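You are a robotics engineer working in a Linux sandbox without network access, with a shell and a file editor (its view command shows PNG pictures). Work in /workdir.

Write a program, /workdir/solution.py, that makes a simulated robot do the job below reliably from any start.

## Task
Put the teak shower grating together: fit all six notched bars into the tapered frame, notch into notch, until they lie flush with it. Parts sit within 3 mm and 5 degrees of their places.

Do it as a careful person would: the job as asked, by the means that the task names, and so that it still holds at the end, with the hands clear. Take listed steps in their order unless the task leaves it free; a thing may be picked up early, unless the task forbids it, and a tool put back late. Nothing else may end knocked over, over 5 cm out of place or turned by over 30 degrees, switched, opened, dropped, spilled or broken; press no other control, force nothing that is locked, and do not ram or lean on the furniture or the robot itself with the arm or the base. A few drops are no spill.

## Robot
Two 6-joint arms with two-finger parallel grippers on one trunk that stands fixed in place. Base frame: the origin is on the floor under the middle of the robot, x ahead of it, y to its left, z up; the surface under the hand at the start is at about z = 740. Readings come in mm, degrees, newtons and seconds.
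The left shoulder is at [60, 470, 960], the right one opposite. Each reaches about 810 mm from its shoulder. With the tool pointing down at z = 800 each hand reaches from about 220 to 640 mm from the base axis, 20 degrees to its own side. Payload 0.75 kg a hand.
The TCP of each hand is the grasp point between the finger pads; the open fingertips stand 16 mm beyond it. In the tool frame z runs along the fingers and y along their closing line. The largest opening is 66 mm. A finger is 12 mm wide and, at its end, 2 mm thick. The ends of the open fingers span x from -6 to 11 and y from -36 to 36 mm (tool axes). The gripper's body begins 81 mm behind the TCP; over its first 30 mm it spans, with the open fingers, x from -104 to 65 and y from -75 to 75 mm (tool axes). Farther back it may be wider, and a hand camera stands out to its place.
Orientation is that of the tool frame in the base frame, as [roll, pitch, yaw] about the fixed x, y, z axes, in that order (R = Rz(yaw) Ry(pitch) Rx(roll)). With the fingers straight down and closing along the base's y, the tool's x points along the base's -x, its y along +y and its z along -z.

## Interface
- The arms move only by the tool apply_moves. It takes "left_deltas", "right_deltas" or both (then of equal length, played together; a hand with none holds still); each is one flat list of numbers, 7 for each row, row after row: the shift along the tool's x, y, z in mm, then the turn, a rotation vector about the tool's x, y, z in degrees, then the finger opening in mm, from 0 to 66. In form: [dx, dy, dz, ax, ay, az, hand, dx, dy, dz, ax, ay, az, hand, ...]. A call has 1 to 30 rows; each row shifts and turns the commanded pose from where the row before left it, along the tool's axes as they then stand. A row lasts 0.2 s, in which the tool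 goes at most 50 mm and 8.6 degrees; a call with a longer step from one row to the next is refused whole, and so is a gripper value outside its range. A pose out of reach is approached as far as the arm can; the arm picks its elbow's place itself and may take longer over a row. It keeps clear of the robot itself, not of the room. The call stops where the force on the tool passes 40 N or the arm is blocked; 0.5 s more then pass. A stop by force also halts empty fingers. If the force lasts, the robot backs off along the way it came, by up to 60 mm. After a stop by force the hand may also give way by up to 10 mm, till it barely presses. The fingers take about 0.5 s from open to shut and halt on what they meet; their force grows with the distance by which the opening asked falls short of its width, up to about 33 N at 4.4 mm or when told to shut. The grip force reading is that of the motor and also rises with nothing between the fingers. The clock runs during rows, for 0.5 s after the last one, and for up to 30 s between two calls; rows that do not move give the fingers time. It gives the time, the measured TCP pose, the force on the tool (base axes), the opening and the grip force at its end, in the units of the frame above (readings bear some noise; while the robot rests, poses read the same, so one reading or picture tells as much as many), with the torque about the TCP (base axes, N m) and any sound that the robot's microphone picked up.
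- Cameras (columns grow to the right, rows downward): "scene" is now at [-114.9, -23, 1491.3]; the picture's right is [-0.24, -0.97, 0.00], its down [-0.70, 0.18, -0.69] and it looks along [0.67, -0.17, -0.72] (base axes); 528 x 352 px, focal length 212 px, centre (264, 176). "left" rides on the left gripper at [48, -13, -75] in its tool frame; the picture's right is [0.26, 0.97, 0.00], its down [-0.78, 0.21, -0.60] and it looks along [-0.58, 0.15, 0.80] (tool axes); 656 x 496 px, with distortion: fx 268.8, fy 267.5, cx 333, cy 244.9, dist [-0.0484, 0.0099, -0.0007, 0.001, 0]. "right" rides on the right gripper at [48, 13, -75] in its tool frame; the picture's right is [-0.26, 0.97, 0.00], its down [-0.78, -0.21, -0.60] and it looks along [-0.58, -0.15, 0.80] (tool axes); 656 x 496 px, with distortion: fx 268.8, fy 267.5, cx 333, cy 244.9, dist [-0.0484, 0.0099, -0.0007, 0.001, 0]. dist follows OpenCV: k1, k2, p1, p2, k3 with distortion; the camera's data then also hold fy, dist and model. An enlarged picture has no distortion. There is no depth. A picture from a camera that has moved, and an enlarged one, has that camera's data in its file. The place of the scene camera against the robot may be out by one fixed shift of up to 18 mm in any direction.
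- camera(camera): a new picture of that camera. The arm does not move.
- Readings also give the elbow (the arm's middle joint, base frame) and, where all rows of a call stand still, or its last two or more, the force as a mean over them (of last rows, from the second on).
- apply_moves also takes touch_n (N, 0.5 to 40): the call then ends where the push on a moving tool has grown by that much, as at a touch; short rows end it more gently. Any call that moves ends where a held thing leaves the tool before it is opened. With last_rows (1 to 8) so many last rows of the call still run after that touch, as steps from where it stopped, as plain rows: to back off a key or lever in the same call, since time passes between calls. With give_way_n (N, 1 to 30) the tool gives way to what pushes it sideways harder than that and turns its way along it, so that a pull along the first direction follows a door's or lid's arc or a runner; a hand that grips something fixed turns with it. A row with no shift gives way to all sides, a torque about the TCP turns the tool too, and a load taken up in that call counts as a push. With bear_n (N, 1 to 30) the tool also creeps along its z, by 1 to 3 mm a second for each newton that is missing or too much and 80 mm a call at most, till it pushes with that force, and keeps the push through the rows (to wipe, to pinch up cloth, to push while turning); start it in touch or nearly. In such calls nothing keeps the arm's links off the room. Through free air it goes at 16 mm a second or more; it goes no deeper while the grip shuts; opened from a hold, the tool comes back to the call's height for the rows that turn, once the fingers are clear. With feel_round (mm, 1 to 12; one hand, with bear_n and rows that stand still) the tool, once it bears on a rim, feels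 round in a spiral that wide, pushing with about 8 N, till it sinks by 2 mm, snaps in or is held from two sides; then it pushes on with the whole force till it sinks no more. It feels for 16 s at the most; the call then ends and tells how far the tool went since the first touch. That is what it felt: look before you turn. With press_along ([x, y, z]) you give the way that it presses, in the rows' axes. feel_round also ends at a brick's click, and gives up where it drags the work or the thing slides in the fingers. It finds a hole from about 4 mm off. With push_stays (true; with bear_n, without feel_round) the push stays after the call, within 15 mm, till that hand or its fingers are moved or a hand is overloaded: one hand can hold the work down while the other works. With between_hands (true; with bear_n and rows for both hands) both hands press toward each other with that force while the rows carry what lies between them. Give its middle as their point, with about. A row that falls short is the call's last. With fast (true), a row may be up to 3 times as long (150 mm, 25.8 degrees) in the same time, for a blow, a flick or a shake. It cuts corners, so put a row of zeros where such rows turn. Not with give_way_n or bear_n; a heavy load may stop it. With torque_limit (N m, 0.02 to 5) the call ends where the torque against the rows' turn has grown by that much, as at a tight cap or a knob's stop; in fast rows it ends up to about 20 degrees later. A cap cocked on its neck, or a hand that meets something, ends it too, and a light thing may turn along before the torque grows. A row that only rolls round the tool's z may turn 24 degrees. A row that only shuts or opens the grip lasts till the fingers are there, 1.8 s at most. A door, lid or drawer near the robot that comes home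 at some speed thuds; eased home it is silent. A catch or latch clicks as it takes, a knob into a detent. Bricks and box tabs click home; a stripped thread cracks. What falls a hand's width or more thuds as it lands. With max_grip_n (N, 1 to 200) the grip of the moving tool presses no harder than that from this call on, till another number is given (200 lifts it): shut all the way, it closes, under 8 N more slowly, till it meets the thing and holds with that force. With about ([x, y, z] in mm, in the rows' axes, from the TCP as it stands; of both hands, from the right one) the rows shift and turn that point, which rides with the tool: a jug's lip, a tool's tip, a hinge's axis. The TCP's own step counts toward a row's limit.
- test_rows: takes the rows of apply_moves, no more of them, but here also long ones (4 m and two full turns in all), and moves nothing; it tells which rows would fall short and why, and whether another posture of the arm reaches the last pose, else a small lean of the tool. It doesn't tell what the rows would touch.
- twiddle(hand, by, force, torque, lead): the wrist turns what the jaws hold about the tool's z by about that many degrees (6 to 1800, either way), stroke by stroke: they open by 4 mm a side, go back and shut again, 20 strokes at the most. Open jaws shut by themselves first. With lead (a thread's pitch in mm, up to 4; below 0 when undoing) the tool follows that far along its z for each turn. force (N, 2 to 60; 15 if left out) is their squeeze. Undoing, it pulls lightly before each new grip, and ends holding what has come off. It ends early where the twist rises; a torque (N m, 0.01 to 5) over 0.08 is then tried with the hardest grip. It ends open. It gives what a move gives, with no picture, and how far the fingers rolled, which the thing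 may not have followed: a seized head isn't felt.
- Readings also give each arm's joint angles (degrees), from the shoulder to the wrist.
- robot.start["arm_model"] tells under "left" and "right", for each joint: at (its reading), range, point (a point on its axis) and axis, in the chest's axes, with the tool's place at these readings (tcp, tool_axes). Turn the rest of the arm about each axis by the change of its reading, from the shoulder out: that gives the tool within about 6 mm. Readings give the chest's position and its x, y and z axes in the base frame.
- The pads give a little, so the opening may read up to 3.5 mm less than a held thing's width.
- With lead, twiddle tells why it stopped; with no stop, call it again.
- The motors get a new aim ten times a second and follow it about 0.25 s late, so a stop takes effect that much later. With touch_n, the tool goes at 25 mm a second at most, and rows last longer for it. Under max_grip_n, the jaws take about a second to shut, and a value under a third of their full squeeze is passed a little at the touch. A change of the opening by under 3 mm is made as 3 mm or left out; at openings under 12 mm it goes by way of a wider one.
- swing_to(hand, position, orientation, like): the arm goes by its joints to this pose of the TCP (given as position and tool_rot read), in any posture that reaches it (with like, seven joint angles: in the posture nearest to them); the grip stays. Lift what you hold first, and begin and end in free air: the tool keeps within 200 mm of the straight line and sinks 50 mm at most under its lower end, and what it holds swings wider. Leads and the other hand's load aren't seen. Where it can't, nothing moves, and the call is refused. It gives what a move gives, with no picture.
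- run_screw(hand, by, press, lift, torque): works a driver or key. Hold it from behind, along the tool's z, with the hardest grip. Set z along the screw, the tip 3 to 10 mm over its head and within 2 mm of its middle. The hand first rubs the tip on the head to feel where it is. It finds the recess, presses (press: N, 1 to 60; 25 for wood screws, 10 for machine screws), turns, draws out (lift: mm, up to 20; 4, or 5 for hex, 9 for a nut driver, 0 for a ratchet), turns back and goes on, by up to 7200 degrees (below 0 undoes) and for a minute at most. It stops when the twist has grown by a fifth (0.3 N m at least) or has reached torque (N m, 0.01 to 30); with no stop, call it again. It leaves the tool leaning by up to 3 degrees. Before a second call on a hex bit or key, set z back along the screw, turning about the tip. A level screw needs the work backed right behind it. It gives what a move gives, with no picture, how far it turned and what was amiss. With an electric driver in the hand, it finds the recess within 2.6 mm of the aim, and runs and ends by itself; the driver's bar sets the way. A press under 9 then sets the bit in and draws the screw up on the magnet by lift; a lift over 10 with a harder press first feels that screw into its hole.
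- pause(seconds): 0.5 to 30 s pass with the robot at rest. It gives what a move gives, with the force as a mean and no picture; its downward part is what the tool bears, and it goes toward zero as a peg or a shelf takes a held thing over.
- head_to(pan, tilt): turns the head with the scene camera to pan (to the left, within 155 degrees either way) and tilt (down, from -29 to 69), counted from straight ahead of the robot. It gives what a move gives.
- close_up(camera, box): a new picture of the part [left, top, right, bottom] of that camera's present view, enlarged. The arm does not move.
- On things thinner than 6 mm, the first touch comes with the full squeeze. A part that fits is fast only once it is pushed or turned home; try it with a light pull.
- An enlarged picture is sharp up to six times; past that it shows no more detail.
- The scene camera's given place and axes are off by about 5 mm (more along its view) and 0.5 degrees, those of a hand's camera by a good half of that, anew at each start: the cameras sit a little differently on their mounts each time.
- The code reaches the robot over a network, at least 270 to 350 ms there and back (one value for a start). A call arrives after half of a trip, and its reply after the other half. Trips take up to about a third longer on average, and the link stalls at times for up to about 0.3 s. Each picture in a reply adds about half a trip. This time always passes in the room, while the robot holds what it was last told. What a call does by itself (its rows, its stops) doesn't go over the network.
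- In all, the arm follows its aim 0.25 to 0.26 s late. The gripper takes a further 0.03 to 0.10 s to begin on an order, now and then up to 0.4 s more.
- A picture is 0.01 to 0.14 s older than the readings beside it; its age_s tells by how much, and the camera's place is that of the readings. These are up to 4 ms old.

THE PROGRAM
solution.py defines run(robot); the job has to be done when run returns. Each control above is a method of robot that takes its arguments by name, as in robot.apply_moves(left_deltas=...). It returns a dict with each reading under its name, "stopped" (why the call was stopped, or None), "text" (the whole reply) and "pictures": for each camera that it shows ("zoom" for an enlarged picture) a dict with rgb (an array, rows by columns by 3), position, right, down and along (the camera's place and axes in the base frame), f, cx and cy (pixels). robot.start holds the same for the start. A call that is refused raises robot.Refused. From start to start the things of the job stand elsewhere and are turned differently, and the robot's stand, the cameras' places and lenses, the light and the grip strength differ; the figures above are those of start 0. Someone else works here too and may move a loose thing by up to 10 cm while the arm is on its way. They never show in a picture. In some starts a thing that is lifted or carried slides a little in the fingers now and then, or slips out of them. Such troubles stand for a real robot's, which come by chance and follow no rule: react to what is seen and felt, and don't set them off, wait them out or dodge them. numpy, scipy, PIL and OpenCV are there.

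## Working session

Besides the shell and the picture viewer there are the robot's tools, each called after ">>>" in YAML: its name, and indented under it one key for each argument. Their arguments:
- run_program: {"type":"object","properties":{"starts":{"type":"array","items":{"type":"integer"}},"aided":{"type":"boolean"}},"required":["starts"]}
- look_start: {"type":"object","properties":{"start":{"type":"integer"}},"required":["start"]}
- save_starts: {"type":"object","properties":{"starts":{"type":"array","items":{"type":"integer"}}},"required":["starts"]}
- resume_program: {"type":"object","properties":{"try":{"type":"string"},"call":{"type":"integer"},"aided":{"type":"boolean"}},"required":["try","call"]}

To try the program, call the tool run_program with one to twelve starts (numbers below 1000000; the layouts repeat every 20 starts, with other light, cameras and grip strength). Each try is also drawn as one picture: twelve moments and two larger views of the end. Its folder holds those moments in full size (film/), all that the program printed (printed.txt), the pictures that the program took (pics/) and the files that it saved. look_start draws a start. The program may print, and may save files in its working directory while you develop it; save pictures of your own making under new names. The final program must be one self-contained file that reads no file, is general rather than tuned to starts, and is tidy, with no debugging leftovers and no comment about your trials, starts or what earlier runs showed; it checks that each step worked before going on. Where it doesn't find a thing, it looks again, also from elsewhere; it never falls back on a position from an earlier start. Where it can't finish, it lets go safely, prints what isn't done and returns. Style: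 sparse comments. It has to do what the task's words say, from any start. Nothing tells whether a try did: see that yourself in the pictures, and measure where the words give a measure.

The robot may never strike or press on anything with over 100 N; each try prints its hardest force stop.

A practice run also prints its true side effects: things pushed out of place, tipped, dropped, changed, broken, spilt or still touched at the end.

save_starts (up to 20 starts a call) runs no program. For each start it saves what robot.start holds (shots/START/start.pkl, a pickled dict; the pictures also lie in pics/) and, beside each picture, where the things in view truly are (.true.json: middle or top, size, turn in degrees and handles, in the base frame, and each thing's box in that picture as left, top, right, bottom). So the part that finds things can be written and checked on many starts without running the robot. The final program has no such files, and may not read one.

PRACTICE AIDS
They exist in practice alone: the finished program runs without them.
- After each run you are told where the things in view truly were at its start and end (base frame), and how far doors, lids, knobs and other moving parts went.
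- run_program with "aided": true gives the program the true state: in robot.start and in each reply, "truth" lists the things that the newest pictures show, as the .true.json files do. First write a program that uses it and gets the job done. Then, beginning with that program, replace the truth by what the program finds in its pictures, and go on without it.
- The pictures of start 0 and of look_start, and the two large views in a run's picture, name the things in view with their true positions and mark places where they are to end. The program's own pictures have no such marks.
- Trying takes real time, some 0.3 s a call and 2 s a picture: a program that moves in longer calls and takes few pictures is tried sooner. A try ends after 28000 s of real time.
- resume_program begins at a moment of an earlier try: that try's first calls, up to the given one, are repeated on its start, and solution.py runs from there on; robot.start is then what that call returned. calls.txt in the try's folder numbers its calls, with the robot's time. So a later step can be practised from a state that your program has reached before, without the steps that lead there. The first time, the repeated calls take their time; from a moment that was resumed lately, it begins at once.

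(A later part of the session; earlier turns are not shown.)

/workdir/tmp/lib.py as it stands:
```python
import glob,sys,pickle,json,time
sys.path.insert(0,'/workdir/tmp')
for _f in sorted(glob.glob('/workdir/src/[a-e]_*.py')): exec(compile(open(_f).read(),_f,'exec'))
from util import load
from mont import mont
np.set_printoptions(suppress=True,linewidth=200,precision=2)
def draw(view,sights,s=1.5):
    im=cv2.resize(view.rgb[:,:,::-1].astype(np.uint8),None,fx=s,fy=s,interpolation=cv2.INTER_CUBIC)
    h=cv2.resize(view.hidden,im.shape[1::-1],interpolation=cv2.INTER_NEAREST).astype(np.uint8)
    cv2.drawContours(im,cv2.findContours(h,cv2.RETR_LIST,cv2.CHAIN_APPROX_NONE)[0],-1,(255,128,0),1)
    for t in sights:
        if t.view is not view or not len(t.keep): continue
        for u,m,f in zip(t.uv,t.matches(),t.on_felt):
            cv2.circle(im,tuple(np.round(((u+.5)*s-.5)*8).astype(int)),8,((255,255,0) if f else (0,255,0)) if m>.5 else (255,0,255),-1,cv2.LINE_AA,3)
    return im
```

```bash
cd /workdir && cat src/a_geometry.py src/b_vision.py
```

```text
"""Fits three bearers and three cross slats into the frame of a teak shower grating.

World axes are the frame's: x toward its narrow end, y to the left, z = 0 at its top.
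A bar's axes sit in its middle, x along it and z through whichever face is on top.
Units are mm, degrees and N.
"""
import copy
import itertools
from collections import namedtuple
from contextlib import suppress

import cv2
import numpy as np
from numpy.lib.stride_tricks import sliding_window_view
from numpy.linalg import inv, norm
from scipy.spatial import cKDTree

RAD = np.pi / 180
FELT, TABLE = -26.0, -38.0
BOARD = np.array([166.0, 391.0])
SIDE = 22.0
PITCH = 50.0
TAPER = 0.25
SLAT_X = {'long slat': -PITCH, 'medium slat': 0.0, 'short slat': PITCH}


class Trouble(Exception):
    """A step did not work; the job goes on from a new look."""


def pose(R=np.eye(3), p=(0, 0, 0)):
    T = np.eye(4)
    T[:3, :3], T[:3, 3] = R, p
    return T


def rotation(vector):
    return cv2.Rodrigues(np.asarray(vector, float) * RAD)[0]


def rotation_vector(R):
    w = np.array([R[2, 1] - R[1, 2], R[0, 2] - R[2, 0], R[1, 0] - R[0, 1]]) / 2
    return w / max(norm(w), 1e-12) * np.arctan2(norm(w), (np.trace(R) - 1) / 2) / RAD


def shifted(x=0.0, y=0.0, z=0.0):
    return pose(p=(x, y, z))


def turned(roll=0.0, pitch=0.0, yaw=0.0):
    return pose(rotation([0, 0, yaw]) @ rotation([0, pitch, 0]) @ rotation([roll, 0, 0]))


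def from_axes(axes, position):
    U, _, V = np.linalg.svd(np.array(axes, float).T)
    return pose(U @ V, position)


def apply(T, points):
    return np.asarray(points, float) @ T[:3, :3].T + T[:3, 3]


def wrap(angle):
    return (angle + 180) % 360 - 180


def bearing(vector):
    return np.arctan2(vector[..., 1], vector[..., 0]) / RAD


class Shape:
    """A union of upright four-sided prisms, with samples along its outer edges."""

    def __init__(self, prisms, step):
        up = np.array([0, 0, 1.0])
        normals, limits, corners, samples = [], [], [], []
        for outline, low, high in prisms:
            q = np.array(outline, float)
            if cv2.contourArea(q.astype(np.float32), True) < 0:
                q = q[::-1]
            e = np.roll(q, -1, 0) - q
            n = np.c_[e[:, 1], -e[:, 0], np.zeros(4)] / norm(e, axis=1)[:, None]
            normals.append(np.r_[n, [up, -up]])
            limits.append(np.r_[(n[:, :2] * q).sum(1), high, -low])
            top, foot = np.c_[q, [high] * 4], np.c_[q, [low] * 4]
            corners.append(np.r_[top, foot])
            for i in range(4):
                for a, b, m in ((top[i - 1], top[i], up), (foot[i - 1], foot[i], -up), (foot[i], top[i], n[i])):
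                    length = norm(b - a)
                    count = max(1, int((length - 2) / step))
                    for t in 1 + (np.arange(count) + 0.5) * (length - 2) / count:
                        samples.append((a + t * (b - a) / length, (b - a) / length, n[i - 1], m))
        self.normals, self.limits, self.corners = np.array(normals), np.array(limits), np.array(corners)
        points, along, a, b = np.array(samples).transpose(1, 0, 2)
        keep = ~np.any([self.holds(points + 0.3 * d) for d in (a - b, b - a, a + b)], axis=0)
        self.points, self.along, self.outward = points[keep], along[keep], (a + b)[keep]

    def rotated(self, T):
        shape = copy.copy(self)
        for name in ('normals', 'corners', 'points', 'along', 'outward'):
            setattr(shape, name, apply(T, getattr(self, name)))
        return shape

    def holds(self, points):
        return (self.normals @ points.T < self.limits[..., None]).all(1).any(0)

    def first_hit(self, origin, rays):
        room = (self.limits - self.normals @ origin)[..., None].astype(np.float32)
        rate = (self.normals @ rays.T).astype(np.float32) + 1e-9
        t = room / rate
        enter, leave = np.where(rate < 0, t, -np.inf).max(1), np.where(rate > 0, t, np.inf).min(1)
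        return np.where((enter < leave) & (enter > 0), enter, np.inf).min(0)


def strip(x0, x1, y0, y1, z0, z1, slope0=0.0, slope1=0.0):
    """A prism between the lines y = y0 + slope0 x and y = y1 + slope1 x."""
    return [(x0, y0 + slope0 * x0), (x1, y0 + slope0 * x1), (x1, y1 + slope1 * x1), (x0, y1 + slope1 * x0)], z0, z1


def teeth(end, gap):
    """The four stretches that three notches leave of a length from -end to end."""
    stops = [-end] + [middle + side * gap for middle in (-PITCH, 0, PITCH) for side in (-1, 1)] + [end]
    return list(zip(stops[::2], stops[1::2]))


def frame_shape():
    outer, inner, back, wide, clear, gap, floor = 116.5, 89.1, 100.9, 129.8, 102.4, 11.2, -11.4
    prisms = []
    for s in (1, -1):
        k = -s * TAPER
        prisms.append(strip(s * inner, s * outer, -wide, wide, FELT, floor, TAPER, -TAPER))
        prisms.append(strip(s * back, s * outer, -wide, wide, floor, 0, TAPER, -TAPER))
        for i, (a, b) in enumerate(teeth(wide, gap)):
            prisms.append(strip(s * inner, s * back, a, b, floor, 0, TAPER * (i == 0), -TAPER * (i == 3)))
        prisms.append(strip(-inner, inner, s * clear, s * wide, FELT, floor, k, k))
        prisms += [strip(a, b, s * clear, s * wide, floor, 0, k, k) for a, b in teeth(inner, gap)]
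        prisms += [strip(x - gap, x + gap, s * 114.3 + k * x, s * wide, floor, 0, 0, k) for x in SLAT_X.values()]
    return Shape(prisms, 3)


def board_shape():
    (x, y), top = BOARD, FELT + 8
    prisms = []
    for s in (1, -1):
        prisms.append(strip(s * x, s * (x + 9), -y - 9, y + 9, FELT, top))
        prisms.append(strip(-x, x, s * y, s * (y + 9), FELT, top))
        prisms.append(strip(s * 117, s * 132, -61, 61, FELT, top))
        prisms.append(strip(-42, 41, s * 130.5, s * 146, FELT, top, -s * TAPER, -s * TAPER))
    return Shape(prisms, 6)


def bar_shape(kind):
    """An upright bar; a slat's narrow side is toward y."""
    w, gap, h = 10.85, 11.25, SIDE / 2
    if kind == 'bearer':
        upper = [strip(a, b, -w, w, -0.3, h) for a, b in teeth(100.3, gap)]
        return Shape(upper + [strip(-88.8, 88.8, -w, w, -h, -0.3)], 2)
    shoulder = 102.2 - TAPER * SLAT_X[kind]
    prisms = [strip(-shoulder - 11.7, shoulder + 11.7, -w, w, 0, h)]
    for i, (a, b) in enumerate(teeth(shoulder, gap)):
        da, db = TAPER * w * (i == 0), TAPER * w * (i == 3)
        prisms.append(([(a - da, -w), (b + db, -w), (b - db, w), (a + da, w)], -h, 0))
    return Shape(prisms, 2)


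class Body:
    """A thing whose pose against its parent is uncertain; all bodies share one covariance."""

    def __init__(self, belief, local, spread, parent=None):
        self.belief, self.local, self.parent = belief, local, parent
        self.index = np.arange(6) + 6 * len(belief.bodies)
        belief.bodies.append(self)
        belief.cov = np.pad(belief.cov, (0, 6))
        self.forget(spread)

    def forget(self, spread, cov=0):
        self.belief.cov[self.index] = self.belief.cov[:, self.index] = 0
        self.belief.cov[np.ix_(self.index, self.index)] = cov
        self.loosen(spread)

    def loosen(self, spread):
        self.belief.cov[self.index, self.index] += np.square(spread)

    def cov(self):
        return self.belief.cov[np.ix_(self.index, self.index)]

    def first_hit(self, origin, rays):
        back = inv(self.world())
        return self.shape.first_hit(apply(back, origin), rays @ back[:3, :3].T)

    def world(self):
        return self.local if self.parent is None else self.parent.world() @ self.local

    def nudge(self, change):
        self.local = self.local @ pose(rotation(change[3:]), change[:3])

    def own_screws(self):
        T = self.world()
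        turn = T[:3, :3] * RAD
        return np.block([[T[:3, :3], np.cross(T[:3, 3], turn.T).T], [np.zeros((3, 3)), turn]])

    def screws(self):
        """How the body moves in the world for a change of each unknown."""
        S = np.zeros((6, len(self.belief.cov))) if self.parent is None else self.parent.screws()
        S[:, self.index] = self.own_screws()
        return S


def woodness(rgb):
    """1 on teak and 0 on felt, in shadow too."""
    warmth = np.log((rgb[..., 0] + 8) / (rgb[..., 2] + 8))
    grey = (warmth > -0.15) & (warmth < 0.35) & (rgb[..., 1] > 80) & (rgb[..., 1] < 240)
    base = np.median(warmth[grey]) if grey.sum() > 200 else 0.15
    return np.clip((warmth - base - 0.08) / 0.35, 0, 1).astype(np.float32)


def sample(image, uv):
    flat = uv.reshape(len(uv), -1, 2).astype(np.float32)
    values = cv2.remap(image, flat[..., 0], flat[..., 1], cv2.INTER_LINEAR, borderMode=cv2.BORDER_REPLICATE)
    return values.reshape(uv.shape[:-1] + image.shape[2:])


class View:
    """A picture without distortion, and the camera that took it."""

    def __init__(self, picture, camera):
        self.camera, self.f = camera, picture['f']
        self.centre = np.array([picture['cx'], picture['cy']]) - 0.5
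        self.rgb = cv2.GaussianBlur(picture['rgb'].astype(np.float32), (0, 0), 0.7)
        self.wood, self.red = woodness(self.rgb), self.rgb[..., 0].copy()
        self.size = np.array(self.wood.shape[::-1])
        self.hidden = np.zeros_like(self.wood)

    def depth(self, points):
        return apply(inv(self.camera.world()), points)[..., 2]

    def pixels(self, points):
        q = apply(inv(self.camera.world()), points)
        return q[..., :2] / np.maximum(q[..., 2:], 1e-3) * self.f + self.centre

    def cover(self, hulls, margin):
        mask = np.zeros(self.wood.shape, np.uint8)
        for points in hulls:
            if self.depth(points).min() > 5:
                cv2.fillConvexPoly(mask, cv2.convexHull(np.round(self.pixels(points)).astype(np.int32)), 1)
        return cv2.dilate(mask, np.ones((2 * margin + 1,) * 2, np.uint8)).astype(np.float32)

    def changes(self, earlier):
        """From 0 to 1, how much each pixel differs from an earlier picture of the same view, soft shadows apart."""
        light = np.clip(128 * (self.rgb.mean(2) + 5) / (earlier.rgb.mean(2) + 5), 0, 255).astype(np.uint8)
        before = earlier.rgb * (cv2.medianBlur(light, 71)[..., None] / np.float32(128))
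        difference = np.min([norm(self.rgb - np.roll(before, shift, (0, 1)), axis=2)
                             for shift in itertools.product((-1, 0, 1), repeat=2)], axis=0)
        return np.clip((cv2.morphologyEx(difference, cv2.MORPH_CLOSE, np.ones((5, 5))) - 6) / 10, 0, 1)

    def from_above(self, image, half, height, scale):
        x, y = np.meshgrid(*[np.arange(-h, h + 1e-6, scale) for h in half], indexing='ij')
        points = np.stack([x, y, np.full(x.shape, height)], -1)
        return sample(image, self.pixels(points)), points


class Sight:
    """The edge samples of one body that a view should show."""

    def __init__(self, view, body, others):
        self.view, self.body = view, body
        T, shape, eye = body.world(), body.shape, view.camera.world()[:3, 3]
        points = apply(T, shape.points + 0.2 * shape.outward)
        uv = view.pixels(points)
        keep = np.flatnonzero((view.depth(points) > 30) & (uv > 3).all(1) & (uv < view.size - 4).all(1))
        keep = keep[view.hidden[tuple(np.round(uv[keep, ::-1]).astype(int).T)] == 0]
        rays = points[keep] - eye
        hit = np.min([other.first_hit(eye, rays) for other in {body, *others}], axis=0)
        ground = eye + rays * ((FELT - eye[2]) / np.minimum(rays[:, 2:], -1e-6))
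        on_felt = np.isinf(hit) & (abs(ground[:, :2]) < BOARD).all(1)
        in_frame = (abs(ground[:, :2]) < [100, 130]).all(1)
        self.keep, self.on_felt, self.in_frame = keep[hit > 1], on_felt[hit > 1], in_frame[hit > 1]
        self.outermost = np.isinf(hit[hit > 1])
        self.place()

    def place(self):
        T, shape, view = self.body.world(), self.body.shape, self.view
        self.points = apply(T, shape.points[self.keep])
        self.uv = view.pixels(self.points)
        along, outward = (view.pixels(self.points + 0.2 * d[self.keep] @ T[:3, :3].T) - self.uv
                          for d in (shape.along, shape.outward))
        self.along = along / (norm(along, axis=1, keepdims=True) + 1e-9)
        across = self.along[:, ::-1] * [-1, 1]
        self.across = across * np.where((across * outward).sum(1, keepdims=True) < 0, -1, 1)
        self.grain = np.hypot(0.3, 0.2 * view.f / view.depth(self.points))

    def jacobian(self):
        slope = np.stack([((self.view.pixels(self.points + d) - self.uv) * self.across).sum(1)
                          for d in np.eye(3) * 0.01], 1) / 0.01
        return np.c_[slope, np.cross(self.points, slope)] @ (self.body.screws() - self.view.camera.screws())

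    def profile(self, image, offsets):
        line = self.uv[:, None] + offsets[:, None] * self.across[:, None]
        return sum(sample(image, line + d * self.along[:, None]) for d in (-1.2, 0, 1.2)) / 3

    def contrast(self, offsets):
        profile = self.profile(self.view.rgb, offsets)
        return norm(profile[:, 2:] - profile[:, :-2], axis=2) / 25

    def outline(self, offsets):
        return self.profile(self.view.wood, offsets - 1) - self.profile(self.view.wood, offsets + 1)

    def search(self, reach):
        """Finds each edge: far off by the change from wood to felt, close by through any contrast."""
        near = reach <= 5
        offsets = np.arange(-7, 7.1, 0.5)
        offset, weight = strongest(self.contrast(offsets), offsets[1:-1], reach)
        weight *= near
        if not near.all():
            offsets = np.arange(-int(reach.max()) - 3, int(reach.max()) + 3.1)
            far_offset, far_weight = strongest(self.outline(offsets) * 2, offsets, reach)
            offset = np.where(near, offset, far_offset)
            weight = np.where(near, weight, far_weight * (far_weight > 0.5) * self.on_felt)
        self.found = self.uv + offset[:, None] * self.across
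        self.weight = weight * (sample(self.view.hidden, self.found) == 0)
        self.reach = reach

    def matches(self):
        """For each sample, from 0 to 1, how well the picture bears it out."""
        if not len(self.keep):
            return np.zeros(0)
        offsets = np.arange(-2.5, 2.6, 0.5)
        offset, weight = strongest(self.contrast(offsets), offsets[1:-1], np.full(len(self.keep), 2.0))
        sharp = np.clip(weight * 2.5, 0, 1) * (abs(offset) < 0.6 + self.grain)
        (inside, outside), (lit, shade) = (self.profile(image, np.array([-2.0, 2.0])).T
                                           for image in (self.view.wood, self.view.red))
        # Felt in deep shadow takes on the colour of the wood.
        step = np.clip((inside - outside * (shade > 0.4 * lit)) * 2.5, 0, 1)
        return np.maximum(step * self.on_felt, sharp * (self.in_frame | ~self.on_felt))


def strongest(strength, offsets, reach):
    """Place and height of the best peak in each row, favouring those near the middle."""
    a, b, c = strength[:, :-2], strength[:, 1:-1], strength[:, 2:]
    distance = offsets[1:-1] / reach[:, None]
    merit = b * (b >= a) * (b >= c) * np.exp(-distance ** 2 / 2) * (abs(distance) < 1.5)
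    rows, best = np.arange(len(merit)), merit.argmax(1)
    a, b, c = a[rows, best], b[rows, best], c[rows, best]
    fine = np.clip((a - c) / 2 / np.minimum(a - 2 * b + c, -1e-6), -1, 1) * (offsets[1] - offsets[0])
    return offsets[best + 1] + fine, np.minimum(b, 1) * (merit[rows, best] > 0.12)


class Belief:
    """The poses of all bodies, kept true by fitting their edges to pictures."""

    def __init__(self):
        self.bodies, self.cov = [], np.zeros((0, 0))

    def save(self):
        return [dict(vars(body)) for body in self.bodies], self.cov.copy()

    def restore(self, saved):
        for body, state in zip(self.bodies, saved[0]):
            vars(body).update(state)
        self.cov = saved[1].copy()

    def nudge(self, change):
        for body in self.bodies:
            body.nudge(change[body.index])

    def fit(self, look, first=None):
        """Fits the sights that look() gives and returns them; first is a change to start from."""
        total = np.zeros(len(self.cov)) if first is None else first.copy()
        self.nudge(total)
        information = prior = inv(self.cov)
        sights, moved = [], np.inf
        for limit in (60, 40, 26, 16, 10, 6.5, 4.5, 3, 2):
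            if moved > 3:
                sights, moved = [s for s in look() if len(s.keep)], 0
                for s in sights:
                    J = s.jacobian()
                    s.doubt = 3 * np.sqrt((J @ self.cov * J).sum(1))
            if limit > 6.5 and all(s.doubt.max() < limit * 0.65 for s in sights):
                continue
            for s in sights:
                s.search(np.maximum(np.minimum(s.doubt, limit), 2.5 * s.grain + 1))
            before, slopes = [s.uv for s in sights], [s.jacobian() for s in sights]
            for _ in range(4):
                information, pull = prior.copy(), -prior @ total
                for s, J in zip(sights, slopes):
                    miss = ((s.found - s.uv) * s.across).sum(1)
                    scale = np.maximum(s.reach / 3, s.grain)
                    weight = s.weight / (1 + (miss / scale) ** 2) ** 2 / scale ** 2 / 6
                    information += J.T @ (J * weight[:, None])
                    pull += J.T @ (weight * miss)
                change = np.linalg.solve(information, pull)
                total += change
                self.nudge(change)
                for s in sights:
                    s.place()
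            moved += max((abs(s.uv - uv).max() for s, uv in zip(sights, before)), default=0)
        self.cov = inv((information + information.T) / 2)
        return look()


def agreement(sights):
    matches = np.concatenate([s.matches() for s in sights] + [np.zeros(0)])
    return matches.sum() / (len(matches) + 5)
```

```bash
cd /workdir && cat src/c_arm.py
```

```text
DOWN = pose(np.diag([-1.0, 1, -1]))
OPEN = 66.0
JOINTS = [0, 1, 3, 4, 5, 6]
# From the shoulder to the wrist with a straight elbow, and from the wrist to the TCP.
REACH, HAND = 606.0, 200.0
STIFFNESS = np.array([4900.0, 4900, 3500, 1700, 1700, 1700])
LAG = np.array([[-0.18, -0.3, -0.35, -0.2, -0.15, -0.25], [0.18, 1.9, 0.6, 0.2, 0.4, 0.25]])
# Finger corners in tool axes, y counted outward from the pad.
BLADE = np.array([(9.3, 0, 14.4), (-0.8, 0, 14.4), (-16.5, 4.3, -30), (9.3, 2.3, 14.4), (15.2, 15.1, -15),
                  (-30, 7, -68), (-30, 32, -68), (20, 27, -40), (20, 4, -50)])
KNUCKLE = np.array([(x, y, z) for x, z in ((20, -34), (28, -40), (31, -48), (15, -66)) for y in (5, 28)])
CUBE = np.array(list(itertools.product((-1, 1), repeat=3)))


class FingerSight(Sight):
    """The dark outline of a hand's own fingers, which tells how its camera is mounted."""

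    def __init__(self, view, arm):
        self.view, self.body = view, arm
        self.keep = np.arange(len(arm.shape.points))
        self.on_felt = self.keep >= 0
        self.place()

    def outline(self, offsets):
        inside, outside = (self.profile(self.view.rgb, offsets + d).max(2) + 10 for d in (-1.5, 1.5))
        return np.log(outside / inside) / 2


class FingerEdges:
    def __init__(self, fingers):
        t = np.linspace(0.1, 0.9, 24)[:, None]
        lines = [(f[a], f[b], out) for f in fingers[:2] for a, b, out in ((1, 2, f[2] - f[4]), (3, 4, f[4] - f[2]))]
        self.points = np.concatenate([a + t * (b - a) for a, b, _ in lines])
        self.along = np.repeat([(b - a) / norm(b - a) for a, b, _ in lines], len(t), 0)
        self.outward = np.repeat([out / norm(out) for _, _, out in lines], len(t), 0)


class Arm(Body):
    """One arm; its unknowns are the errors of its joint readings."""

    def __init__(self, belief, robot, name, base):
        start = robot.start
        model, chest = start['arm_model'][name], np.array(start['chest position'])
        self.robot, self.name = robot, name
        self.zero = self.q = self.looked_at = np.array(model['at'])[JOINTS]
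        self.pivots = np.array(model['point'])[JOINTS] + chest
        self.axes = np.array(model['axis'])[JOINTS]
        self.axes /= norm(self.axes, axis=1, keepdims=True)
        self.tool = from_axes(model['tool_axes'], model['tcp'] + chest)
        self.errors = np.zeros(6)
        super().__init__(belief, self.tool, [0.8, 0.8, 1.0, 2.2, 2.2, 2.0], base)
        self.read(start)
        self.mount = inv(self.kinematics(self.q)[0]) @ camera_pose(start['pictures'][name])
        self.command, self.opening, self.lag = self.q, OPEN, LAG.copy()
        # Rows count from the commanded pose, so it is set to a known one.
        with suppress(robot.Refused):
            self.read(robot.swing_to(hand=name, position=start[name + '_position'],
                                     orientation=start[name + '_tool_rot'], like=start[name + '_joint angles']))
        self.camera = Body(belief, self.mount, [3, 3, 3, 0.35, 0.35, 0.35], self)
        self.held, self.finger_fits, self.push, self.aim, self.shape = None, 0, np.zeros(3), None, None

    def kinematics(self, q):
        """The tool's pose in base axes, and each joint's axis and pivot."""
        T, axes, pivots = np.eye(4), [], []
        for axis, pivot, angle in zip(self.axes, self.pivots, q - self.zero):
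            axes.append(T[:3, :3] @ axis)
            pivots.append(T[:3, :3] @ pivot + T[:3, 3])
            R = rotation(axis * angle)
            T = T @ pose(R, pivot - R @ pivot)
        return T @ self.tool, np.array(axes), np.array(pivots)

    def joints_for(self, goal, q):
        for _ in range(40):
            T, axes, pivots = self.kinematics(q)
            miss = np.r_[goal[:3, 3] - T[:3, 3], rotation_vector(goal[:3, :3] @ T[:3, :3].T)]
            if abs(miss).max() < 1e-3:
                break
            J = np.c_[np.cross(axes, T[:3, 3] - pivots) * RAD, axes].T
            step = np.linalg.solve(J.T @ J + 0.01 * np.eye(6), J.T @ miss)
            q = q + step * min(1, 10 / abs(step).max())
        return q

    def nudge(self, change):
        self.errors = self.errors + change
        self.local = self.kinematics(self.q + self.errors)[0]

    def own_screws(self):
        _, axes, pivots = self.kinematics(self.q + self.errors)
        base = self.parent.world()
        axes = axes @ base[:3, :3].T * RAD
        return np.c_[np.cross(apply(base, pivots), axes), axes].T

    def locate(self, tool):
        self.q = self.joints_for(tool, self.q)
        self.nudge(0)

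    def read(self, reply):
        self.q = np.array(reply[self.name + '_joint angles'])[JOINTS]
        self.locate(shifted(*reply[self.name + '_position']) @ turned(*reply[self.name + '_tool_rot']))
        self.gap, self.force = reply[self.name + '_finger_gap'], np.array(reply[self.name + '_ft_force'])

    def fingers(self):
        return [(part + [0, self.gap / 2, 0]) * [1, side, 1] for part in (BLADE, KNUCKLE) for side in (1, -1)]

    def hulls(self):
        """Point sets whose hulls cover the arm in the scene camera's picture."""
        hand = self.fingers() + [CUBE * [85, 75, 40] + [-20, 0, -121], CUBE * 28 + self.mount[:3, 3] + [5, 0, -15]]
        pivots = apply(self.parent.world(), self.kinematics(self.q + self.errors)[2])
        links = [np.r_[pivots[i] + CUBE * 40, pivots[j] + CUBE * 40] for i, j in ((1, 2), (2, 4), (4, 5))]
        return [apply(self.world(), points) for points in hand] + links

    def wrist(self, T):
        """From the shoulder to the wrist."""
        return T[..., :3, 3] - HAND * T[..., :3, 2] - apply(self.parent.world(), self.pivots[1])

    def within_reach(self, T):
        wrist = self.wrist(T)
        return shifted(*wrist * min(0, (REACH - 8) / norm(wrist) - 1)) @ T

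    def posture(self, T):
        """The wrist's distance and bearing from the shoulder, and how far it is twisted and bent."""
        wrist = self.wrist(T)
        distance, azimuth = norm(wrist, axis=-1), bearing(wrist)
        slope = np.arcsin(wrist[..., 2] / distance) - np.arccos(np.minimum(distance / REACH, 1))
        forearm = np.stack([np.cos(azimuth * RAD), np.sin(azimuth * RAD), np.tan(slope)], -1)
        forearm = (forearm[..., None] * T[..., :3, :3]).sum(-2)
        return distance, azimuth, bearing(-forearm), np.arctan2(norm(forearm[..., :2], axis=-1), forearm[..., 2]) / RAD

    def strain(self, T):
        """A cost of the tool pose; infinite where the arm should not go."""
        distance, _, twist, bend = self.posture(T)
        cost = (np.maximum(distance - 540, 0) / 25) ** 2 + (twist / 140) ** 4 + (np.maximum(40 - bend, 0) / 9) ** 2
        return np.where((distance < REACH - 20) & (distance > 230) & (abs(twist) < 158) & (bend > 22), cost, np.inf)

    def path(self, start, goal, pace):
        (_, a0, t0, _), (_, a1, t1, _) = self.posture(start), self.posture(goal)
        swing = t1 - t0 + wrap(a1 - a0)
        tilt = rotation_vector(rotation([0, 0, -swing]) @ goal[:3, :3] @ start[:3, :3].T)
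        shift = goal[:3, 3] - start[:3, 3]
        count = int(max(norm(shift) / pace, (abs(swing) + norm(tilt)) / min(7, pace / 2))) + 1
        return [pose(rotation([0, 0, swing * t]) @ rotation(tilt * t) @ start[:3, :3], start[:3, 3] + shift * t)
                for t in np.arange(1, count + 1) / count]

    def play(self, commands, **options):
        """Sends joint commands as rows."""
        rows, T = [], self.kinematics(self.command)[0]
        for command in commands:
            goal = self.kinematics(command)[0]
            step = inv(T) @ goal
            turn = rotation_vector(step[:3, :3])
            count = int(max(norm(step[:3, 3]) / 49, norm(turn) / 8.4)) + 1
            rows += [[*rotation(turn * -i / count) @ step[:3, 3] / count, *turn / count, self.opening]
                     for i in range(count)]
            T = goal
        for i in range(0, len(rows), 30):
            reply = self.robot.apply_moves(**{self.name + '_deltas': np.ravel(rows[i:i + 30]).tolist()}, **options)
            self.read(reply)
            if reply['stopped']:
                self.command = self.q
                raise Trouble(reply['stopped'])
        self.command = commands[-1]

    def plan(self, start, q, lag, goals, pace):
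        """Joint angles along the way, and how far each joint will trail its command there."""
        steps, to_base = [], inv(self.parent.world())
        for goal in map(self.within_reach, goals):
            for T in self.path(start, goal, pace):
                new = self.joints_for(to_base @ T, q + self.errors) - self.errors
                lag = np.clip(lag - (new - q) * (self.lag[1] - self.lag[0]) / 0.07, *self.lag)
                steps.append((new, lag))
                q = new
            start = goal
        self.aim = start, q, lag
        return steps

    def move(self, *goals, pace=35):
        """Moves through free air, then slackens the joints so that they don't creep."""
        before = self.q
        steps = self.plan(self.world(), self.q, np.clip(self.q - self.command, *self.lag), goals, pace)
        commands = [q - lag for q, lag in steps]
        q, lag = steps[-1]
        self.push = np.zeros(3)
        self.play(commands + commands[-1:])
        trailed = self.q - commands[-1]
        for edge in self.lag:
            learn = (lag == edge) & (abs(q - before) > 0.1)
            edge += learn * np.clip(trailed - edge, -0.5, 0.5) * 0.4
        self.lag = np.sort(np.clip(self.lag, LAG - 0.8, LAG + 0.8), axis=0) + [[-0.001], [0.001]]
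        self.play([self.q - self.lag.mean(0)])
        self.aim = self.world(), self.q, self.lag.mean(0)

    def press(self, goals, force, pace=2.0, rows=2):
        """Goes on from the last aim in touch, leaning on the work with this force."""
        steps = self.plan(*self.aim, goals, pace)
        steps += [self.aim[1:]] * (rows if goals else rows + 1)
        S = self.own_screws() / RAD
        give = (S[:3] + np.cross(S[3:].T, self.world()[:3, 3]).T).T / STIFFNESS[:, None]
        pushes = [self.push + (force - self.push) * min(1, (i + 1) / 2) for i in range(len(steps))]
        self.push = np.array(force, float)
        self.play([q - lag + give @ push for (q, lag), push in zip(steps, pushes)])

    def sink(self):
        """Lowers the hand till it touches."""
        steps = self.plan(self.world(), self.q, self.lag.mean(0), [shifted(z=-90) @ self.world()], 4)
        self.play([q - lag for q, lag in steps], touch_n=18)

    def grips(self):
        return SIDE - 5 < self.gap < SIDE + 6

    def holding(self, T):
        """The tool's pose that brings the held bar to this pose."""
        return T @ inv(self.held.local)

    def release(self):
        bar, self.held = self.held, None
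        bar.local, bar.parent = bar.world(), None
        return bar

    def miss(self, goal):
        step = inv(goal) @ self.world()
        return max(norm(step[:3, 3]), 4 * norm(rotation_vector(step[:3, :3])))

    def settle(self, goal, within=1.5, tries=3):
        for _ in range(tries):
            if self.miss(goal) > within:
                self.move(goal, pace=12)

    def set_opening(self, opening, rows=3):
        self.opening = min(float(opening), OPEN)
        self.play([self.command] * rows)


def camera_pose(picture):
    return from_axes([picture['right'], picture['down'], picture['along']], picture['position'])
```

```bash
cd /workdir && cat src/d_eyes.py
```

```text
LYING = shifted(z=FELT + SIDE / 2)
FLUSH = shifted(z=-SIDE / 2)
# How far a pose may be out: along x, y, z and about them.
HEAD_SPREAD = [8, 8, 8, 0.4, 0.4, 0.4]
RESTING = np.array([1, 1, 0.2, 0.15, 0.05, 0.5])
SEATED = np.array([0.2, 0.2, 0.1, 0.1, 0.03, 0.06])
UNSETTLED = np.array([1.5, 1, 1.5, 1.5, 0.8, 0.5])
ON_FELT = np.array([1.5, 1.2, 0.2, 0.1, 0.05, 0.8])
ON_PILE = np.array([1.5, 1.2, 1.2, 7, 2.5, 0.8])
# So often a bar that seems to lie in its slot is measured, before it is taken out again.
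CHECKS = 3
Guess = namedtuple('Guess', 'merit score bar pose roll mitre cov')


class Bar(Body):
    """A bar; its shape is rolled by quarter turns and swung end for end within its axes."""

    def __init__(self, belief, kind):
        super().__init__(belief, LYING, RESTING)
        self.kind, self.found, self.seated, self.failures, self.checks = kind, False, False, 0, 0
        shape = bar_shape(kind)
        self.shapes = [[shape.rotated(turned(roll=90 * k) @ turned(yaw=yaw)) for yaw in (0, 180)] for k in range(4)]
        self.length = 2 * shape.corners[..., 0].max()
        self.set_roll(0)

    def set_roll(self, roll):
        self.roll, self.rolls, self.mitre = roll, np.zeros(4), 0.0

    @property
    def shape(self):
        return self.shapes[self.roll][int(self.mitre < 0)]

    def slots(self):
        if self.kind == 'bearer':
            return [shifted(y=y) @ turned(yaw=yaw) @ FLUSH for y in (0, PITCH, -PITCH) for yaw in (0, 180)]
        return [shifted(x=SLAT_X[self.kind]) @ turned(yaw=90 if self.mitre < 0 else -90) @ FLUSH]

    def box(self, margin=0.0):
        return apply(self.world(), CUBE * (np.array([self.length, SIDE, SIDE]) / 2 + margin))

    def core(self):
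        return apply(self.world(), np.linspace(-1, 1, 41)[:, None] * [self.length / 2, 0, 0])

    def way_up(self):
        """The side toward which the bar has to be rolled."""
        return (0, 1, 1, -1)[self.roll]

    def tilt(self):
        return np.arctan2(*self.world()[2, 1:3]) / RAD

    def level(self):
        """Takes the face that is most nearly up as the top."""
        turns = round(self.tilt() / 90)
        self.local, self.roll = self.local @ turned(roll=-90 * turns), (self.roll + turns) % 4

    def righted(self):
        """The pose to grip by; the fingers turn a strongly tilted bar part of the way themselves."""
        return self.world() @ turned(roll=np.clip(self.tilt(), -22, 22) - self.tilt())

    def distance_to(self, T):
        ends = [(-100, 0, 0), (100, 0, 0), (0, SIDE / 2, 0), (0, -SIDE / 2, 0)]
        return norm(apply(self.world(), ends) - apply(T, ends), axis=1).max()

    def lies_on(self, other):
        u, v, w = apply(inv(other.world()), self.core()).T
        return self is not other and ((abs(u) < other.length / 2 + 8) & (abs(v) < 19) & (w > 8)).any() and \
            self.world()[2, 3] > other.world()[2, 3]

    def over_frame(self):
        x, y, _ = self.core().T
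        return ((abs(x) < 120) & (abs(y) < 133 - TAPER * x)).any()

    def in_slot(self, within):
        return self.roll == 0 and min(map(self.distance_to, self.slots())) < within

    def seat(self):
        self.local, self.seated, self.checks = min(self.slots(), key=self.distance_to), True, 0
        self.forget(SEATED)


class Eyes:
    """Takes the pictures and keeps the belief about frame, bars, cameras and arms."""

    def __init__(self, robot):
        self.robot, self.belief = robot, Belief()
        self.frame = Body(self.belief, np.eye(4), [0.01] * 3 + [0.001] * 3)
        self.board = Body(self.belief, np.eye(4), [0.01] * 6)
        self.frame.shape, self.board.shape = frame_shape(), board_shape()
        self.base = Body(self.belief, shifted(-500, 0, -778), [15, 15, 8, 0.1, 0.1, 2])
        self.head = Body(self.belief, camera_pose(robot.start['pictures']['scene']), HEAD_SPREAD, self.base)
        self.arms = [Arm(self.belief, robot, name, self.base) for name in ('left', 'right')]
        self.bars = [Bar(self.belief, kind) for kind in ['bearer'] * 3 + list(SLAT_X)]
        self.random = np.random.default_rng(0)
        self.whole = self.tiles = self.earlier = None
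        self.seen = []

    def things(self):
        return [self.frame] + [bar for bar in self.bars if bar.found]

    def lost(self):
        return [bar for bar in self.bars if not bar.found]

    def stir(self):
        for bar in self.bars:
            if bar.parent is None and not bar.seated:
                bar.loosen([0.8, 0.8, 0, 0, 0, 0.4])

    def sights(self, views, bodies=None):
        things = self.things()
        return [Sight(view, body, things + [self.board]) for view in views for body in bodies or things]

    def zoom(self, camera, box):
        return self.robot.close_up(camera=camera, box=box)['pictures']['zoom']

    def scene_view(self, points):
        whole = View(self.whole, self.head)
        uv = whole.pixels(points)
        size = whole.size * np.clip((np.ptp(uv, axis=0) / whole.size).max(), 1 / 6, 1)
        low = np.clip((uv.min(0) + uv.max(0) - size) / 2, 0, whole.size - size)
        box = np.r_[low, low + size].round().astype(int).tolist()
        return self.masked(self.zoom('scene', box))

    def masked(self, picture):
        view = View(picture, self.head)
        view.hidden = view.cover([hull for arm in self.arms for hull in arm.hulls()], 2)
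        self.head.loosen([0.1] * 3 + [0.01] * 3)
        return view

    def frame_view(self):
        return self.scene_view(CUBE * [120, 150, 22])

    def board_view(self):
        """The whole board in one sharp picture, put together from enlarged ones."""
        rows = [[self.zoom('scene', box) for box in row] for row in self.tiles]
        return self.masked(dict(rows[0][0], rgb=np.vstack([np.hstack([p['rgb'] for p in row]) for row in rows])))

    def hand_view(self, arm):
        height, width = self.robot.start['pictures'][arm.name]['rgb'].shape[:2]
        picture = self.zoom(arm.name, [0, 0, width, height])
        arm.locate(camera_pose(picture) @ inv(arm.mount))
        arm.loosen(0.06 + 0.003 * norm(arm.q - arm.looked_at))
        arm.looked_at = arm.q
        view = View(picture, arm.camera)
        if arm.gap > 30 and arm.finger_fits < 3:
            arm.shape = FingerEdges(arm.fingers())
            self.belief.fit(lambda: [FingerSight(view, arm)])
            arm.finger_fits += 1
        view.hidden = view.cover([apply(arm.world(), part) for part in arm.fingers()], 3)
        return view

    def fit(self, views, vital, enough=0.7, tries=1):
        """Fits everything to the views; tells whether the vital bodies were seen well enough."""
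        saved, best = self.belief.save(), (-1, None, None)
        for attempt in range(tries):
            first = np.linalg.cholesky(self.belief.cov) @ self.random.normal(size=len(self.belief.cov))
            sights = self.belief.fit(lambda: self.sights(views), first if attempt else None)
            score = min(agreement([s for s in sights if s.body in group]) for group in vital)
            best = max(best, (score, self.belief.save(), sights), key=lambda entry: entry[0])
            self.belief.restore(saved)
            if score > enough + 0.08:
                break
        score, state, self.seen = best
        if score > enough:
            self.belief.restore(state)
            for bar in self.bars:
                if bar.found and not bar.seated and self.agreement(bar) > 0.6:
                    self.weigh_turns(views, bar)
            self.seen = self.sights(views)
        return score > enough

    def agreement(self, body):
        return agreement([s for s in self.seen if s.body is body])

    def support(self, views, bar, part=lambda shape: 1):
        return sum(np.sum((s.matches() - 0.6) * (part(bar.shape) + np.zeros(len(bar.shape.points)))[s.keep])
                   for s in self.sights(views, [bar]))

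    def weigh_turns(self, views, bar):
        """Gathers evidence on which face of a bar is up, and on which side of a slat is the narrow one."""
        roll, mitre, votes = bar.roll, bar.mitre, []
        for bar.roll in range(4):
            bar.rolls = bar.rolls + np.eye(4)[bar.roll] * self.support(views, bar)
        bar.roll = int(bar.rolls.argmax())
        if bar.kind != 'bearer':
            upright = bar.shapes[0][0]
            shoulder = (abs(upright.points[:, 0]) > bar.length / 2 - 16) & (upright.points[:, 2] < -0.5) & \
                       (abs(upright.along[:, 0]) < 0.9)
            for bar.mitre in (1, -1):
                votes.append(self.support(views, bar, lambda shape: shoulder))
            bar.mitre = mitre * (bar.roll == roll) + votes[0] - votes[1]

    def find_frame(self):
        """Matches the frame's outline to the scene, turning the head if need be."""
        pan, tilt = self.robot.start['head pan, tilt']
        for turn in (0, 20, -20, 0):
            if self.whole is not None:
                self.robot.head_to(pan=pan + turn, tilt=tilt + 4)
            self.whole = self.robot.camera(camera='scene')['pictures']['scene']
            self.base.local, self.head.local = shifted(-500, 0, -778), camera_pose(self.whole)
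            self.base.forget([15, 15, 8, 0.1, 0.1, 2])
            self.head.forget(HEAD_SPREAD)
            view = View(self.whole, self.head)
            wood, points = view.from_above(view.wood, (400, 700), FELT / 2, 4)
            _, (i, j), yaw = max(best_place(cv2.filter2D(wood, -1, frame_pattern(yaw)), yaw)
                                 for yaw in range(0, 360, 4))
            self.base.local = inv(shifted(*points[i, j, :2]) @ turned(yaw=yaw)) @ self.base.local
            if self.fit([self.frame_view()], [[self.frame]], tries=4):
                self.tiles = tiles(view, CUBE * np.r_[BOARD + 25, 20] + [0, 0, FELT + 15])
                return
        raise Trouble('the frame was not found')

    def survey(self):
        """Checks that each bar is where it was, and searches for those that are not."""
        for _ in range(2):
            if self.tiles is None:
                self.find_frame()
            view = self.board_view()
            self.stir()
            if self.fit([view], [[self.frame]], 0.55, tries=2):
                break
            self.tiles = self.earlier = None
        else:
            raise Trouble('the frame is not in view')
        self.drop_unseen(0.68)
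        self.search_slots(view)
        if self.lost():
            self.search(view, self.changed(view) if self.earlier else 0)
        if not self.lost():
            self.earlier = view, self.known(view), {bar: bar.box() for bar in self.bars}

    def free_slots(self, bar):
        taken = [other.world()[:3, 3] for other in self.bars
                 if other is not bar and other.kind == bar.kind and other.found and other.in_slot(5)]
        return [slot for slot in bar.slots() if all(norm(middle - slot[:3, 3]) > 15 for middle in taken)]

    def search_slots(self, view):
        """Finds the lost bars that have come to lie in a slot."""
        for bar in self.lost()[::-1]:
            bar.set_roll(0)
            for bar.local in self.free_slots(bar):
                if bar.checks < CHECKS and agreement(self.sights([view], [bar])) > 0.78:
                    bar.found = True
                    bar.forget(UNSETTLED)
                    break

    def changed(self, view):
        """The pixels that have changed since all bars were last seen, and those where the lost ones lay then."""
        earlier, known, boxes = self.earlier
        return np.maximum(view.changes(earlier) * known, view.cover([boxes[bar] for bar in self.lost()], 1))

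    def drop_unseen(self, enough):
        """Counts the loose bars as lost that the last fit should have seen and didn't."""
        unseen = [sight.body for sight in self.seen if sight.body is not self.frame and not sight.body.seated and
                  len(sight.keep) > 80 and agreement([sight]) < enough]
        for bar in unseen:
            bar.found = False
        return unseen

    def known(self, view):
        """The pixels that show anything but felt, as far as is known."""
        parts = [apply(thing.world(), corners) for thing in self.things() + [self.board]
                 for corners in thing.shape.corners]
        felt = [CUBE * [42, 49, 0] + [x, y, FELT] for x in range(-126, 127, 84) for y in range(-343, 344, 98)]
        return np.maximum(view.cover(parts, 1), 1 - view.cover(felt, 0))

    def search(self, view, changed=0):
        """Looks for lost bars in the wood that is not accounted for, or that has changed."""
        tried = []
        while len(tried) < 5 and self.lost():
            search = Search(self, view, np.maximum(1 - self.known(view), changed) * (1 - view.hidden))
            stripe = search.stripe(tried)
            if stripe is None:
                return
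            guess = search.identify(stripe, {bar.kind: bar for bar in self.lost()}.values())
            print('   trial', guess.bar.kind, round(guess.merit), round(guess.score, 2), guess.pose[:3, 3], rotation_vector(guess.pose[:3, :3]), guess.roll, stripe[:2, 3])  # dev
            if guess.score < 0.66:
                tried.append(stripe)
                continue
            bar = guess.bar
            bar.set_roll(guess.roll)
            bar.local, bar.found, bar.mitre = guess.pose, True, guess.mitre
            bar.forget(RESTING / 2, guess.cov * min(1 + bar.failures, 4))
            changed = changed * (1 - view.cover([bar.box()], 1))


class Search:
    """Finds which bar lies how, where a view shows strange wood."""

    REACH = 22

    def __init__(self, eyes, view, strange):
        self.eyes, self.view, self.eye = eyes, view, view.camera.world()[:3, 3]
        self.fresh = np.pad((view.wood * strange)[1:-1, 1:-1], 1).astype(np.float32)
        near = cv2.dilate(self.fresh, np.ones((5, 5)))
        sharp = [np.clip(norm(slope, axis=2) / 12, 0, 1) for slope in slopes(view.rgb, 8)] * 2
        steps = [np.clip(-6 * np.minimum(a, b), 0.7 * c, 1)
                 for a, b, c in zip(slopes(view.wood, 16), slopes(self.fresh, 16), sharp)]
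        maps = [cv2.GaussianBlur(cv2.dilate(edges * near, np.ones((3, 3))), (0, 0), 1) for edges in sharp + steps]
        maps = np.pad(maps, [(0, 0)] + [(self.REACH, self.REACH)] * 2)
        self.windows = sliding_window_view(maps, (2 * self.REACH + 1,) * 2, axis=(1, 2))
        _, self.grid = view.from_above(self.fresh, BOARD + 100, FELT, 2)
        sky, points = np.array([0, 0, 1e4]), self.grid.reshape(-1, 3)
        share = np.min([thing.first_hit(sky, points - sky) for thing in eyes.things() + [eyes.board]], axis=0)
        floor = np.where((abs(points[:, :2]) > BOARD + 9).any(1), TABLE, FELT)
        self.ground = np.maximum(sky[2] + share * (FELT - sky[2]), floor).reshape(self.grid.shape[:2])

    def stripe(self, tried):
        """The pose of the plainest bar-sized stripe that has not been tried."""
        image, points = self.view.from_above(self.fresh, BOARD + 80, -8, 2)
        yaws, scores = range(0, 180, 3), []
        for yaw in yaws:
            u, v = abs(np.array(grid(64, 2, yaw)))
            pattern = even((u < 110) & (v < 10)) - even((u < 110) & (abs(v - 24) < 6)) / 2
            scores.append(cv2.filter2D(image, -1, pattern, borderType=cv2.BORDER_CONSTANT))
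        scores = np.array(scores)
        for T in tried:
            alike = abs(wrap(2 * (np.array(yaws) - bearing(T[:3, 0])))) < 30
            scores[alike[:, None, None] & (abs(apply(inv(T), points)) < [110, 18, 1]).all(2)] = 0
        k, i, j = np.unravel_index(scores.argmax(), scores.shape)
        return shifted(*points[i, j]) @ turned(yaw=yaws[k]) if scores.max() > 0.2 else None

    def identify(self, stripe, bars):
        """The best guess at the bar in a stripe: as lying flat, and if that is poor, as lying on things."""
        guesses = []
        for piled, rolls, pitches in ((False, range(0, 360, 90), [0]), (True, np.arange(16) * 22.5, range(-12, 13, 4))):
            for bar in bars:
                starts = sorted((self.scan(bar, stripe, roll, pitches, piled) for roll in rolls), key=lambda s: -s[0])
                guesses += [self.refine(bar, T, roll, piled) for _, T, roll in starts[:2 + 2 * piled]]
            guesses.sort(key=lambda guess: -guess.merit)
            if guesses[0].score > 0.85 and not piled:
                return guesses[0]
        varied = []
        for _ in range(6):
            new = [guess for guess in guesses if guess.merit > 25 and not any(alike(guess, old) for old in varied)]
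            varied += new[:1]
            guesses = sorted(guesses + (self.vary(new[0]) if new else []), key=lambda guess: -guess.merit)
        return guesses[0]

    def vary(self, guess):
        """Guesses that look much like this one: nearer or farther, shifted along, or rolled."""
        poses = [self.raised(guess.pose, height) for height in (-10, 10)]
        poses += [guess.pose @ shifted(x=along) for along in (-7, 7)]
        poses += [guess.pose @ turned(roll=roll) for roll in (-40, -15, 15, 40)]
        return [self.refine(guess.bar, T, guess.roll, True) for T in poses]

    def raised(self, T, height):
        """The pose moved along the line of sight."""
        return shifted(*(self.eye - T[:3, 3]) / (self.eye[2] - T[2, 3]) * height) @ T

    def scan(self, bar, stripe, roll, pitches, piled):
        """Tries a bar's edges at all places and turns near a stripe."""
        bar.set_roll(int((roll + 45) // 90 % 4))
        tilt, best = turned(roll=wrap(roll - 90 * bar.roll)), (-np.inf,)
        middle = self.raised(stripe, LYING[2, 3] + 10 * piled - stripe[2, 3])
        if (abs(middle[:2, 3]) > BOARD + 4).any():
            middle = self.raised(middle, TABLE - FELT)
        bar.local = middle @ tilt
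        sight = Sight(self.view, bar, [])
        weights = np.where(abs(bar.shape.along[sight.keep, 0]) > 0.9, 0.4, 1).astype(np.float32)
        step = (self.view.pixels(middle[:3, 3] + np.eye(3)[:2]) - self.view.pixels(middle[:3, 3])).T
        for yaw, pitch in itertools.product(np.arange(-4.5, 5, 1.5), pitches):
            bar.local = middle @ turned(pitch=pitch, yaw=yaw) @ tilt
            sight.place()
            kind = np.round(bearing(sight.across) / 22.5).astype(int) % 16 + 16 * sight.outermost
            u, v = np.clip(np.round(sight.uv), 0, self.view.size - 1).astype(int).T
            scores = np.tensordot(weights, self.windows[kind, v, u], 1) - 0.55 * weights.sum()
            shift = np.array(np.unravel_index(scores.argmax(), scores.shape))[::-1] - self.REACH
            T, hover = shifted(*np.linalg.solve(step, shift)) @ bar.local, 0
            if piled:
                T, hover = self.rest(bar, T)
            best = max(best, (scores.max() - hover, T, bar.roll), key=lambda entry: entry[0])
        return best

    def ground_under(self, points):
        cells = np.clip(np.round((points - self.grid[0, 0])[..., :2] / 2), 0, np.array(self.ground.shape) - 1)
        return self.ground[tuple(np.moveaxis(cells.astype(int), -1, 0))]

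    def hover(self, bar, poses):
        """How far the worse half of a bar hangs over or sinks into what lies under it, in each pose."""
        inner = (bar.shape.points - 2 * bar.shape.outward)[::3]
        points = inner @ poses[:, :3, :3].transpose(0, 2, 1) + poses[:, None, :3, 3]
        gaps = points[..., 2] - 2 - self.ground_under(points)
        return np.max([abs(gaps[:, side * inner[:, 0] > -12].min(1)) for side in (1, -1)], axis=0)

    def rest(self, bar, T):
        heights = np.arange(-24, 25, 2)
        poses = np.array([self.raised(T, height) for height in heights])
        hover = self.hover(bar, poses) + 0.1 * abs(heights)
        return poses[hover.argmin()], hover.min()

    def refine(self, bar, T, roll, piled):
        eyes, view, saved = self.eyes, self.view, self.eyes.belief.save()
        bar.local = T
        bar.set_roll(roll)
        for looseness in (8, 2):
            bar.level()
            depth = np.r_[(self.raised(T, 1) - T)[:3, 3] @ bar.local[:3, :3], 0, 0, 0] * piled
            if piled:
                bar.local, _ = self.rest(bar, bar.local)
            bar.forget(ON_PILE if piled else ON_FELT, np.outer(depth, depth) * looseness ** 2)
            eyes.belief.fit(lambda: eyes.sights([view], [bar]))
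            bar.rolls = np.zeros(4)
            eyes.weigh_turns([view], bar)
        sight, = eyes.sights([view], [bar])
        matches, lengthwise = sight.matches(), abs(bar.shape.along[sight.keep, 0]) > 0.9
        hover, new = self.hover(bar, bar.local[None])[0], sample(self.fresh, view.pixels(bar.core())[None]).mean()
        alone = np.ptp(self.ground_under(apply(bar.local, bar.shape.points + 3 * bar.shape.outward))) < 2
        doubt = 8 + 25 * alone + 2 * min(hover, 10) if piled else 30 * (hover > 5)
        score = min(matches[part].sum() / (part.sum() + 3) for part in (lengthwise, ~lengthwise))
        merit = np.sum((matches - 0.6) * np.where(lengthwise, 0.4, 1)) + 40 * new - doubt
        score *= (new > 0.3) * (1 - 0.15 * (doubt >= 30))
        guess = Guess(merit, score, bar, bar.local, bar.roll, bar.mitre, 4 * bar.cov() + 25 * np.outer(depth, depth))
        eyes.belief.restore(saved)
        return guess


def alike(a, b):
    return a.bar is b.bar and abs((a.pose - b.pose) * [100, 25, 0, 1]).max() < 4


def tiles(view, points):
    """Rows of boxes, each a quarter of the view wide and high, that cover these points."""
    uv, size = view.pixels(points), view.size // 4
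    count = np.minimum(np.ceil(np.ptp(uv, axis=0) / size), 4).astype(int)
    low = np.clip((uv.min(0) + uv.max(0) - count * size) // 2, 0, view.size - count * size).astype(int)
    return [[np.r_[low + size * (i, j), low + size * (i + 1, j + 1)].tolist() for i in range(count[0])]
            for j in range(count[1])]


def slopes(image, count):
    """How the image rises in each of this many directions, 22.5 degrees apart."""
    dx, dy = cv2.Sobel(image, -1, 1, 0) / 8, cv2.Sobel(image, -1, 0, 1) / 8
    return [dx * float(np.cos(angle)) + dy * float(np.sin(angle)) for angle in np.arange(count) * 22.5 * RAD]


def grid(half, scale, yaw):
    x, y = np.mgrid[-half:half + 1, -half:half + 1] * scale
    c, s = np.cos(yaw * RAD), np.sin(yaw * RAD)
    return c * x + s * y, c * y - s * x


def even(mask):
    return (mask / mask.sum()).astype(np.float32)


def best_place(score, yaw):
    return score.max(), np.unravel_index(score.argmax(), score.shape), yaw


def frame_pattern(yaw):
    x, y = grid(56, 4, yaw)
    out = np.maximum(abs(x) - 103, abs(y) - 116 + TAPER * x)
    return even(abs(out) < 13) - even((out < -20) & (out > -45)) / 2 - even((out > 22) & (out < 42)) / 2
```

```bash
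cd /workdir && ls runs | tail -12; ls runs/*024*/ | head -30; cat tmp/pics2.py; cat tmp/t26.py; cat tmp/replay.py
```

```text
021_start16
021_start2
021_start3
022_start17
022_start6
023_start17
023_start4
023_start6
024_start0
024_start17
024_start6
024_start9
runs/024_start0/:
calls.txt
film
film.png
log.pkz
pics
printed.txt
solution.py
trace.txt

runs/024_start17/:
calls.txt
film
film.png
log.pkz
pics
printed.txt
solution.py
trace.txt

runs/024_start6/:
calls.txt
film
film.png
log.pkz
pics
printed.txt
solution.py
trace.txt

import sys
from replay import *
d=sys.argv[1]; ns=eval(sys.argv[2]); cols=int(sys.argv[3]); W=int(sys.argv[4]) if len(sys.argv)>4 else 380
s,log=getlog(d); ims=[]
for i in ns:
    n,k,r=log[i-1]
    if n=='close_up':
        im=r['pictures']['zoom']['rgb'][:,:,::-1].copy()
        im=cv2.resize(im,(W,int(im.shape[0]*W/im.shape[1])),interpolation=cv2.INTER_AREA)
        im=np.pad(im,((0,int(W*.78)-im.shape[0]),(0,0),(0,0)))
        cv2.putText(im,'%d %s'%(i,k['camera']),(5,20),0,.6,(0,255,255),2); ims.append(im)
while len(ims)%cols: ims.append(ims[0]*0)
cv2.imwrite('/workdir/tmp/m.png',np.vstack([np.hstack(ims[i:i+cols]) for i in range(0,len(ims),cols)]))
from replay import *
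import io,contextlib
d=sys.argv[1]; stop=int(sys.argv[2])
r=Replay('../runs/'+d,stop); job=Job(r); ims=[]
fit=job.fit
def spy(views,vital,enough=0.7,tries=1):
    ok=fit(views,vital,enough,tries)
    print('FIT',r.n,ok,[round(float(agreement([s for s in job.seen if s.body in g])),2) for g in vital])
    return ok
job.fit=spy
try: job.work()
except Done: pass
from lib import *
import zlib
def getlog(d): return pickle.loads(zlib.decompress(open(d+'/log.pkz','rb').read()))
class Refused(Exception): pass
class Done(BaseException): pass
class Replay:
    Refused=Refused
    def __init__(s,d,stop=None):
        s.start,s.log=getlog(d); s.n=0; s.stop=stop
    def __getattr__(s,name):
        def call(**kw):
            if s.n>=len(s.log) or s.n==s.stop: raise Done()
            n,k,r=s.log[s.n]; s.n+=1
            if n!=name: print('MISMATCH',s.n,n,name); raise Done()
            return r
        return call
```

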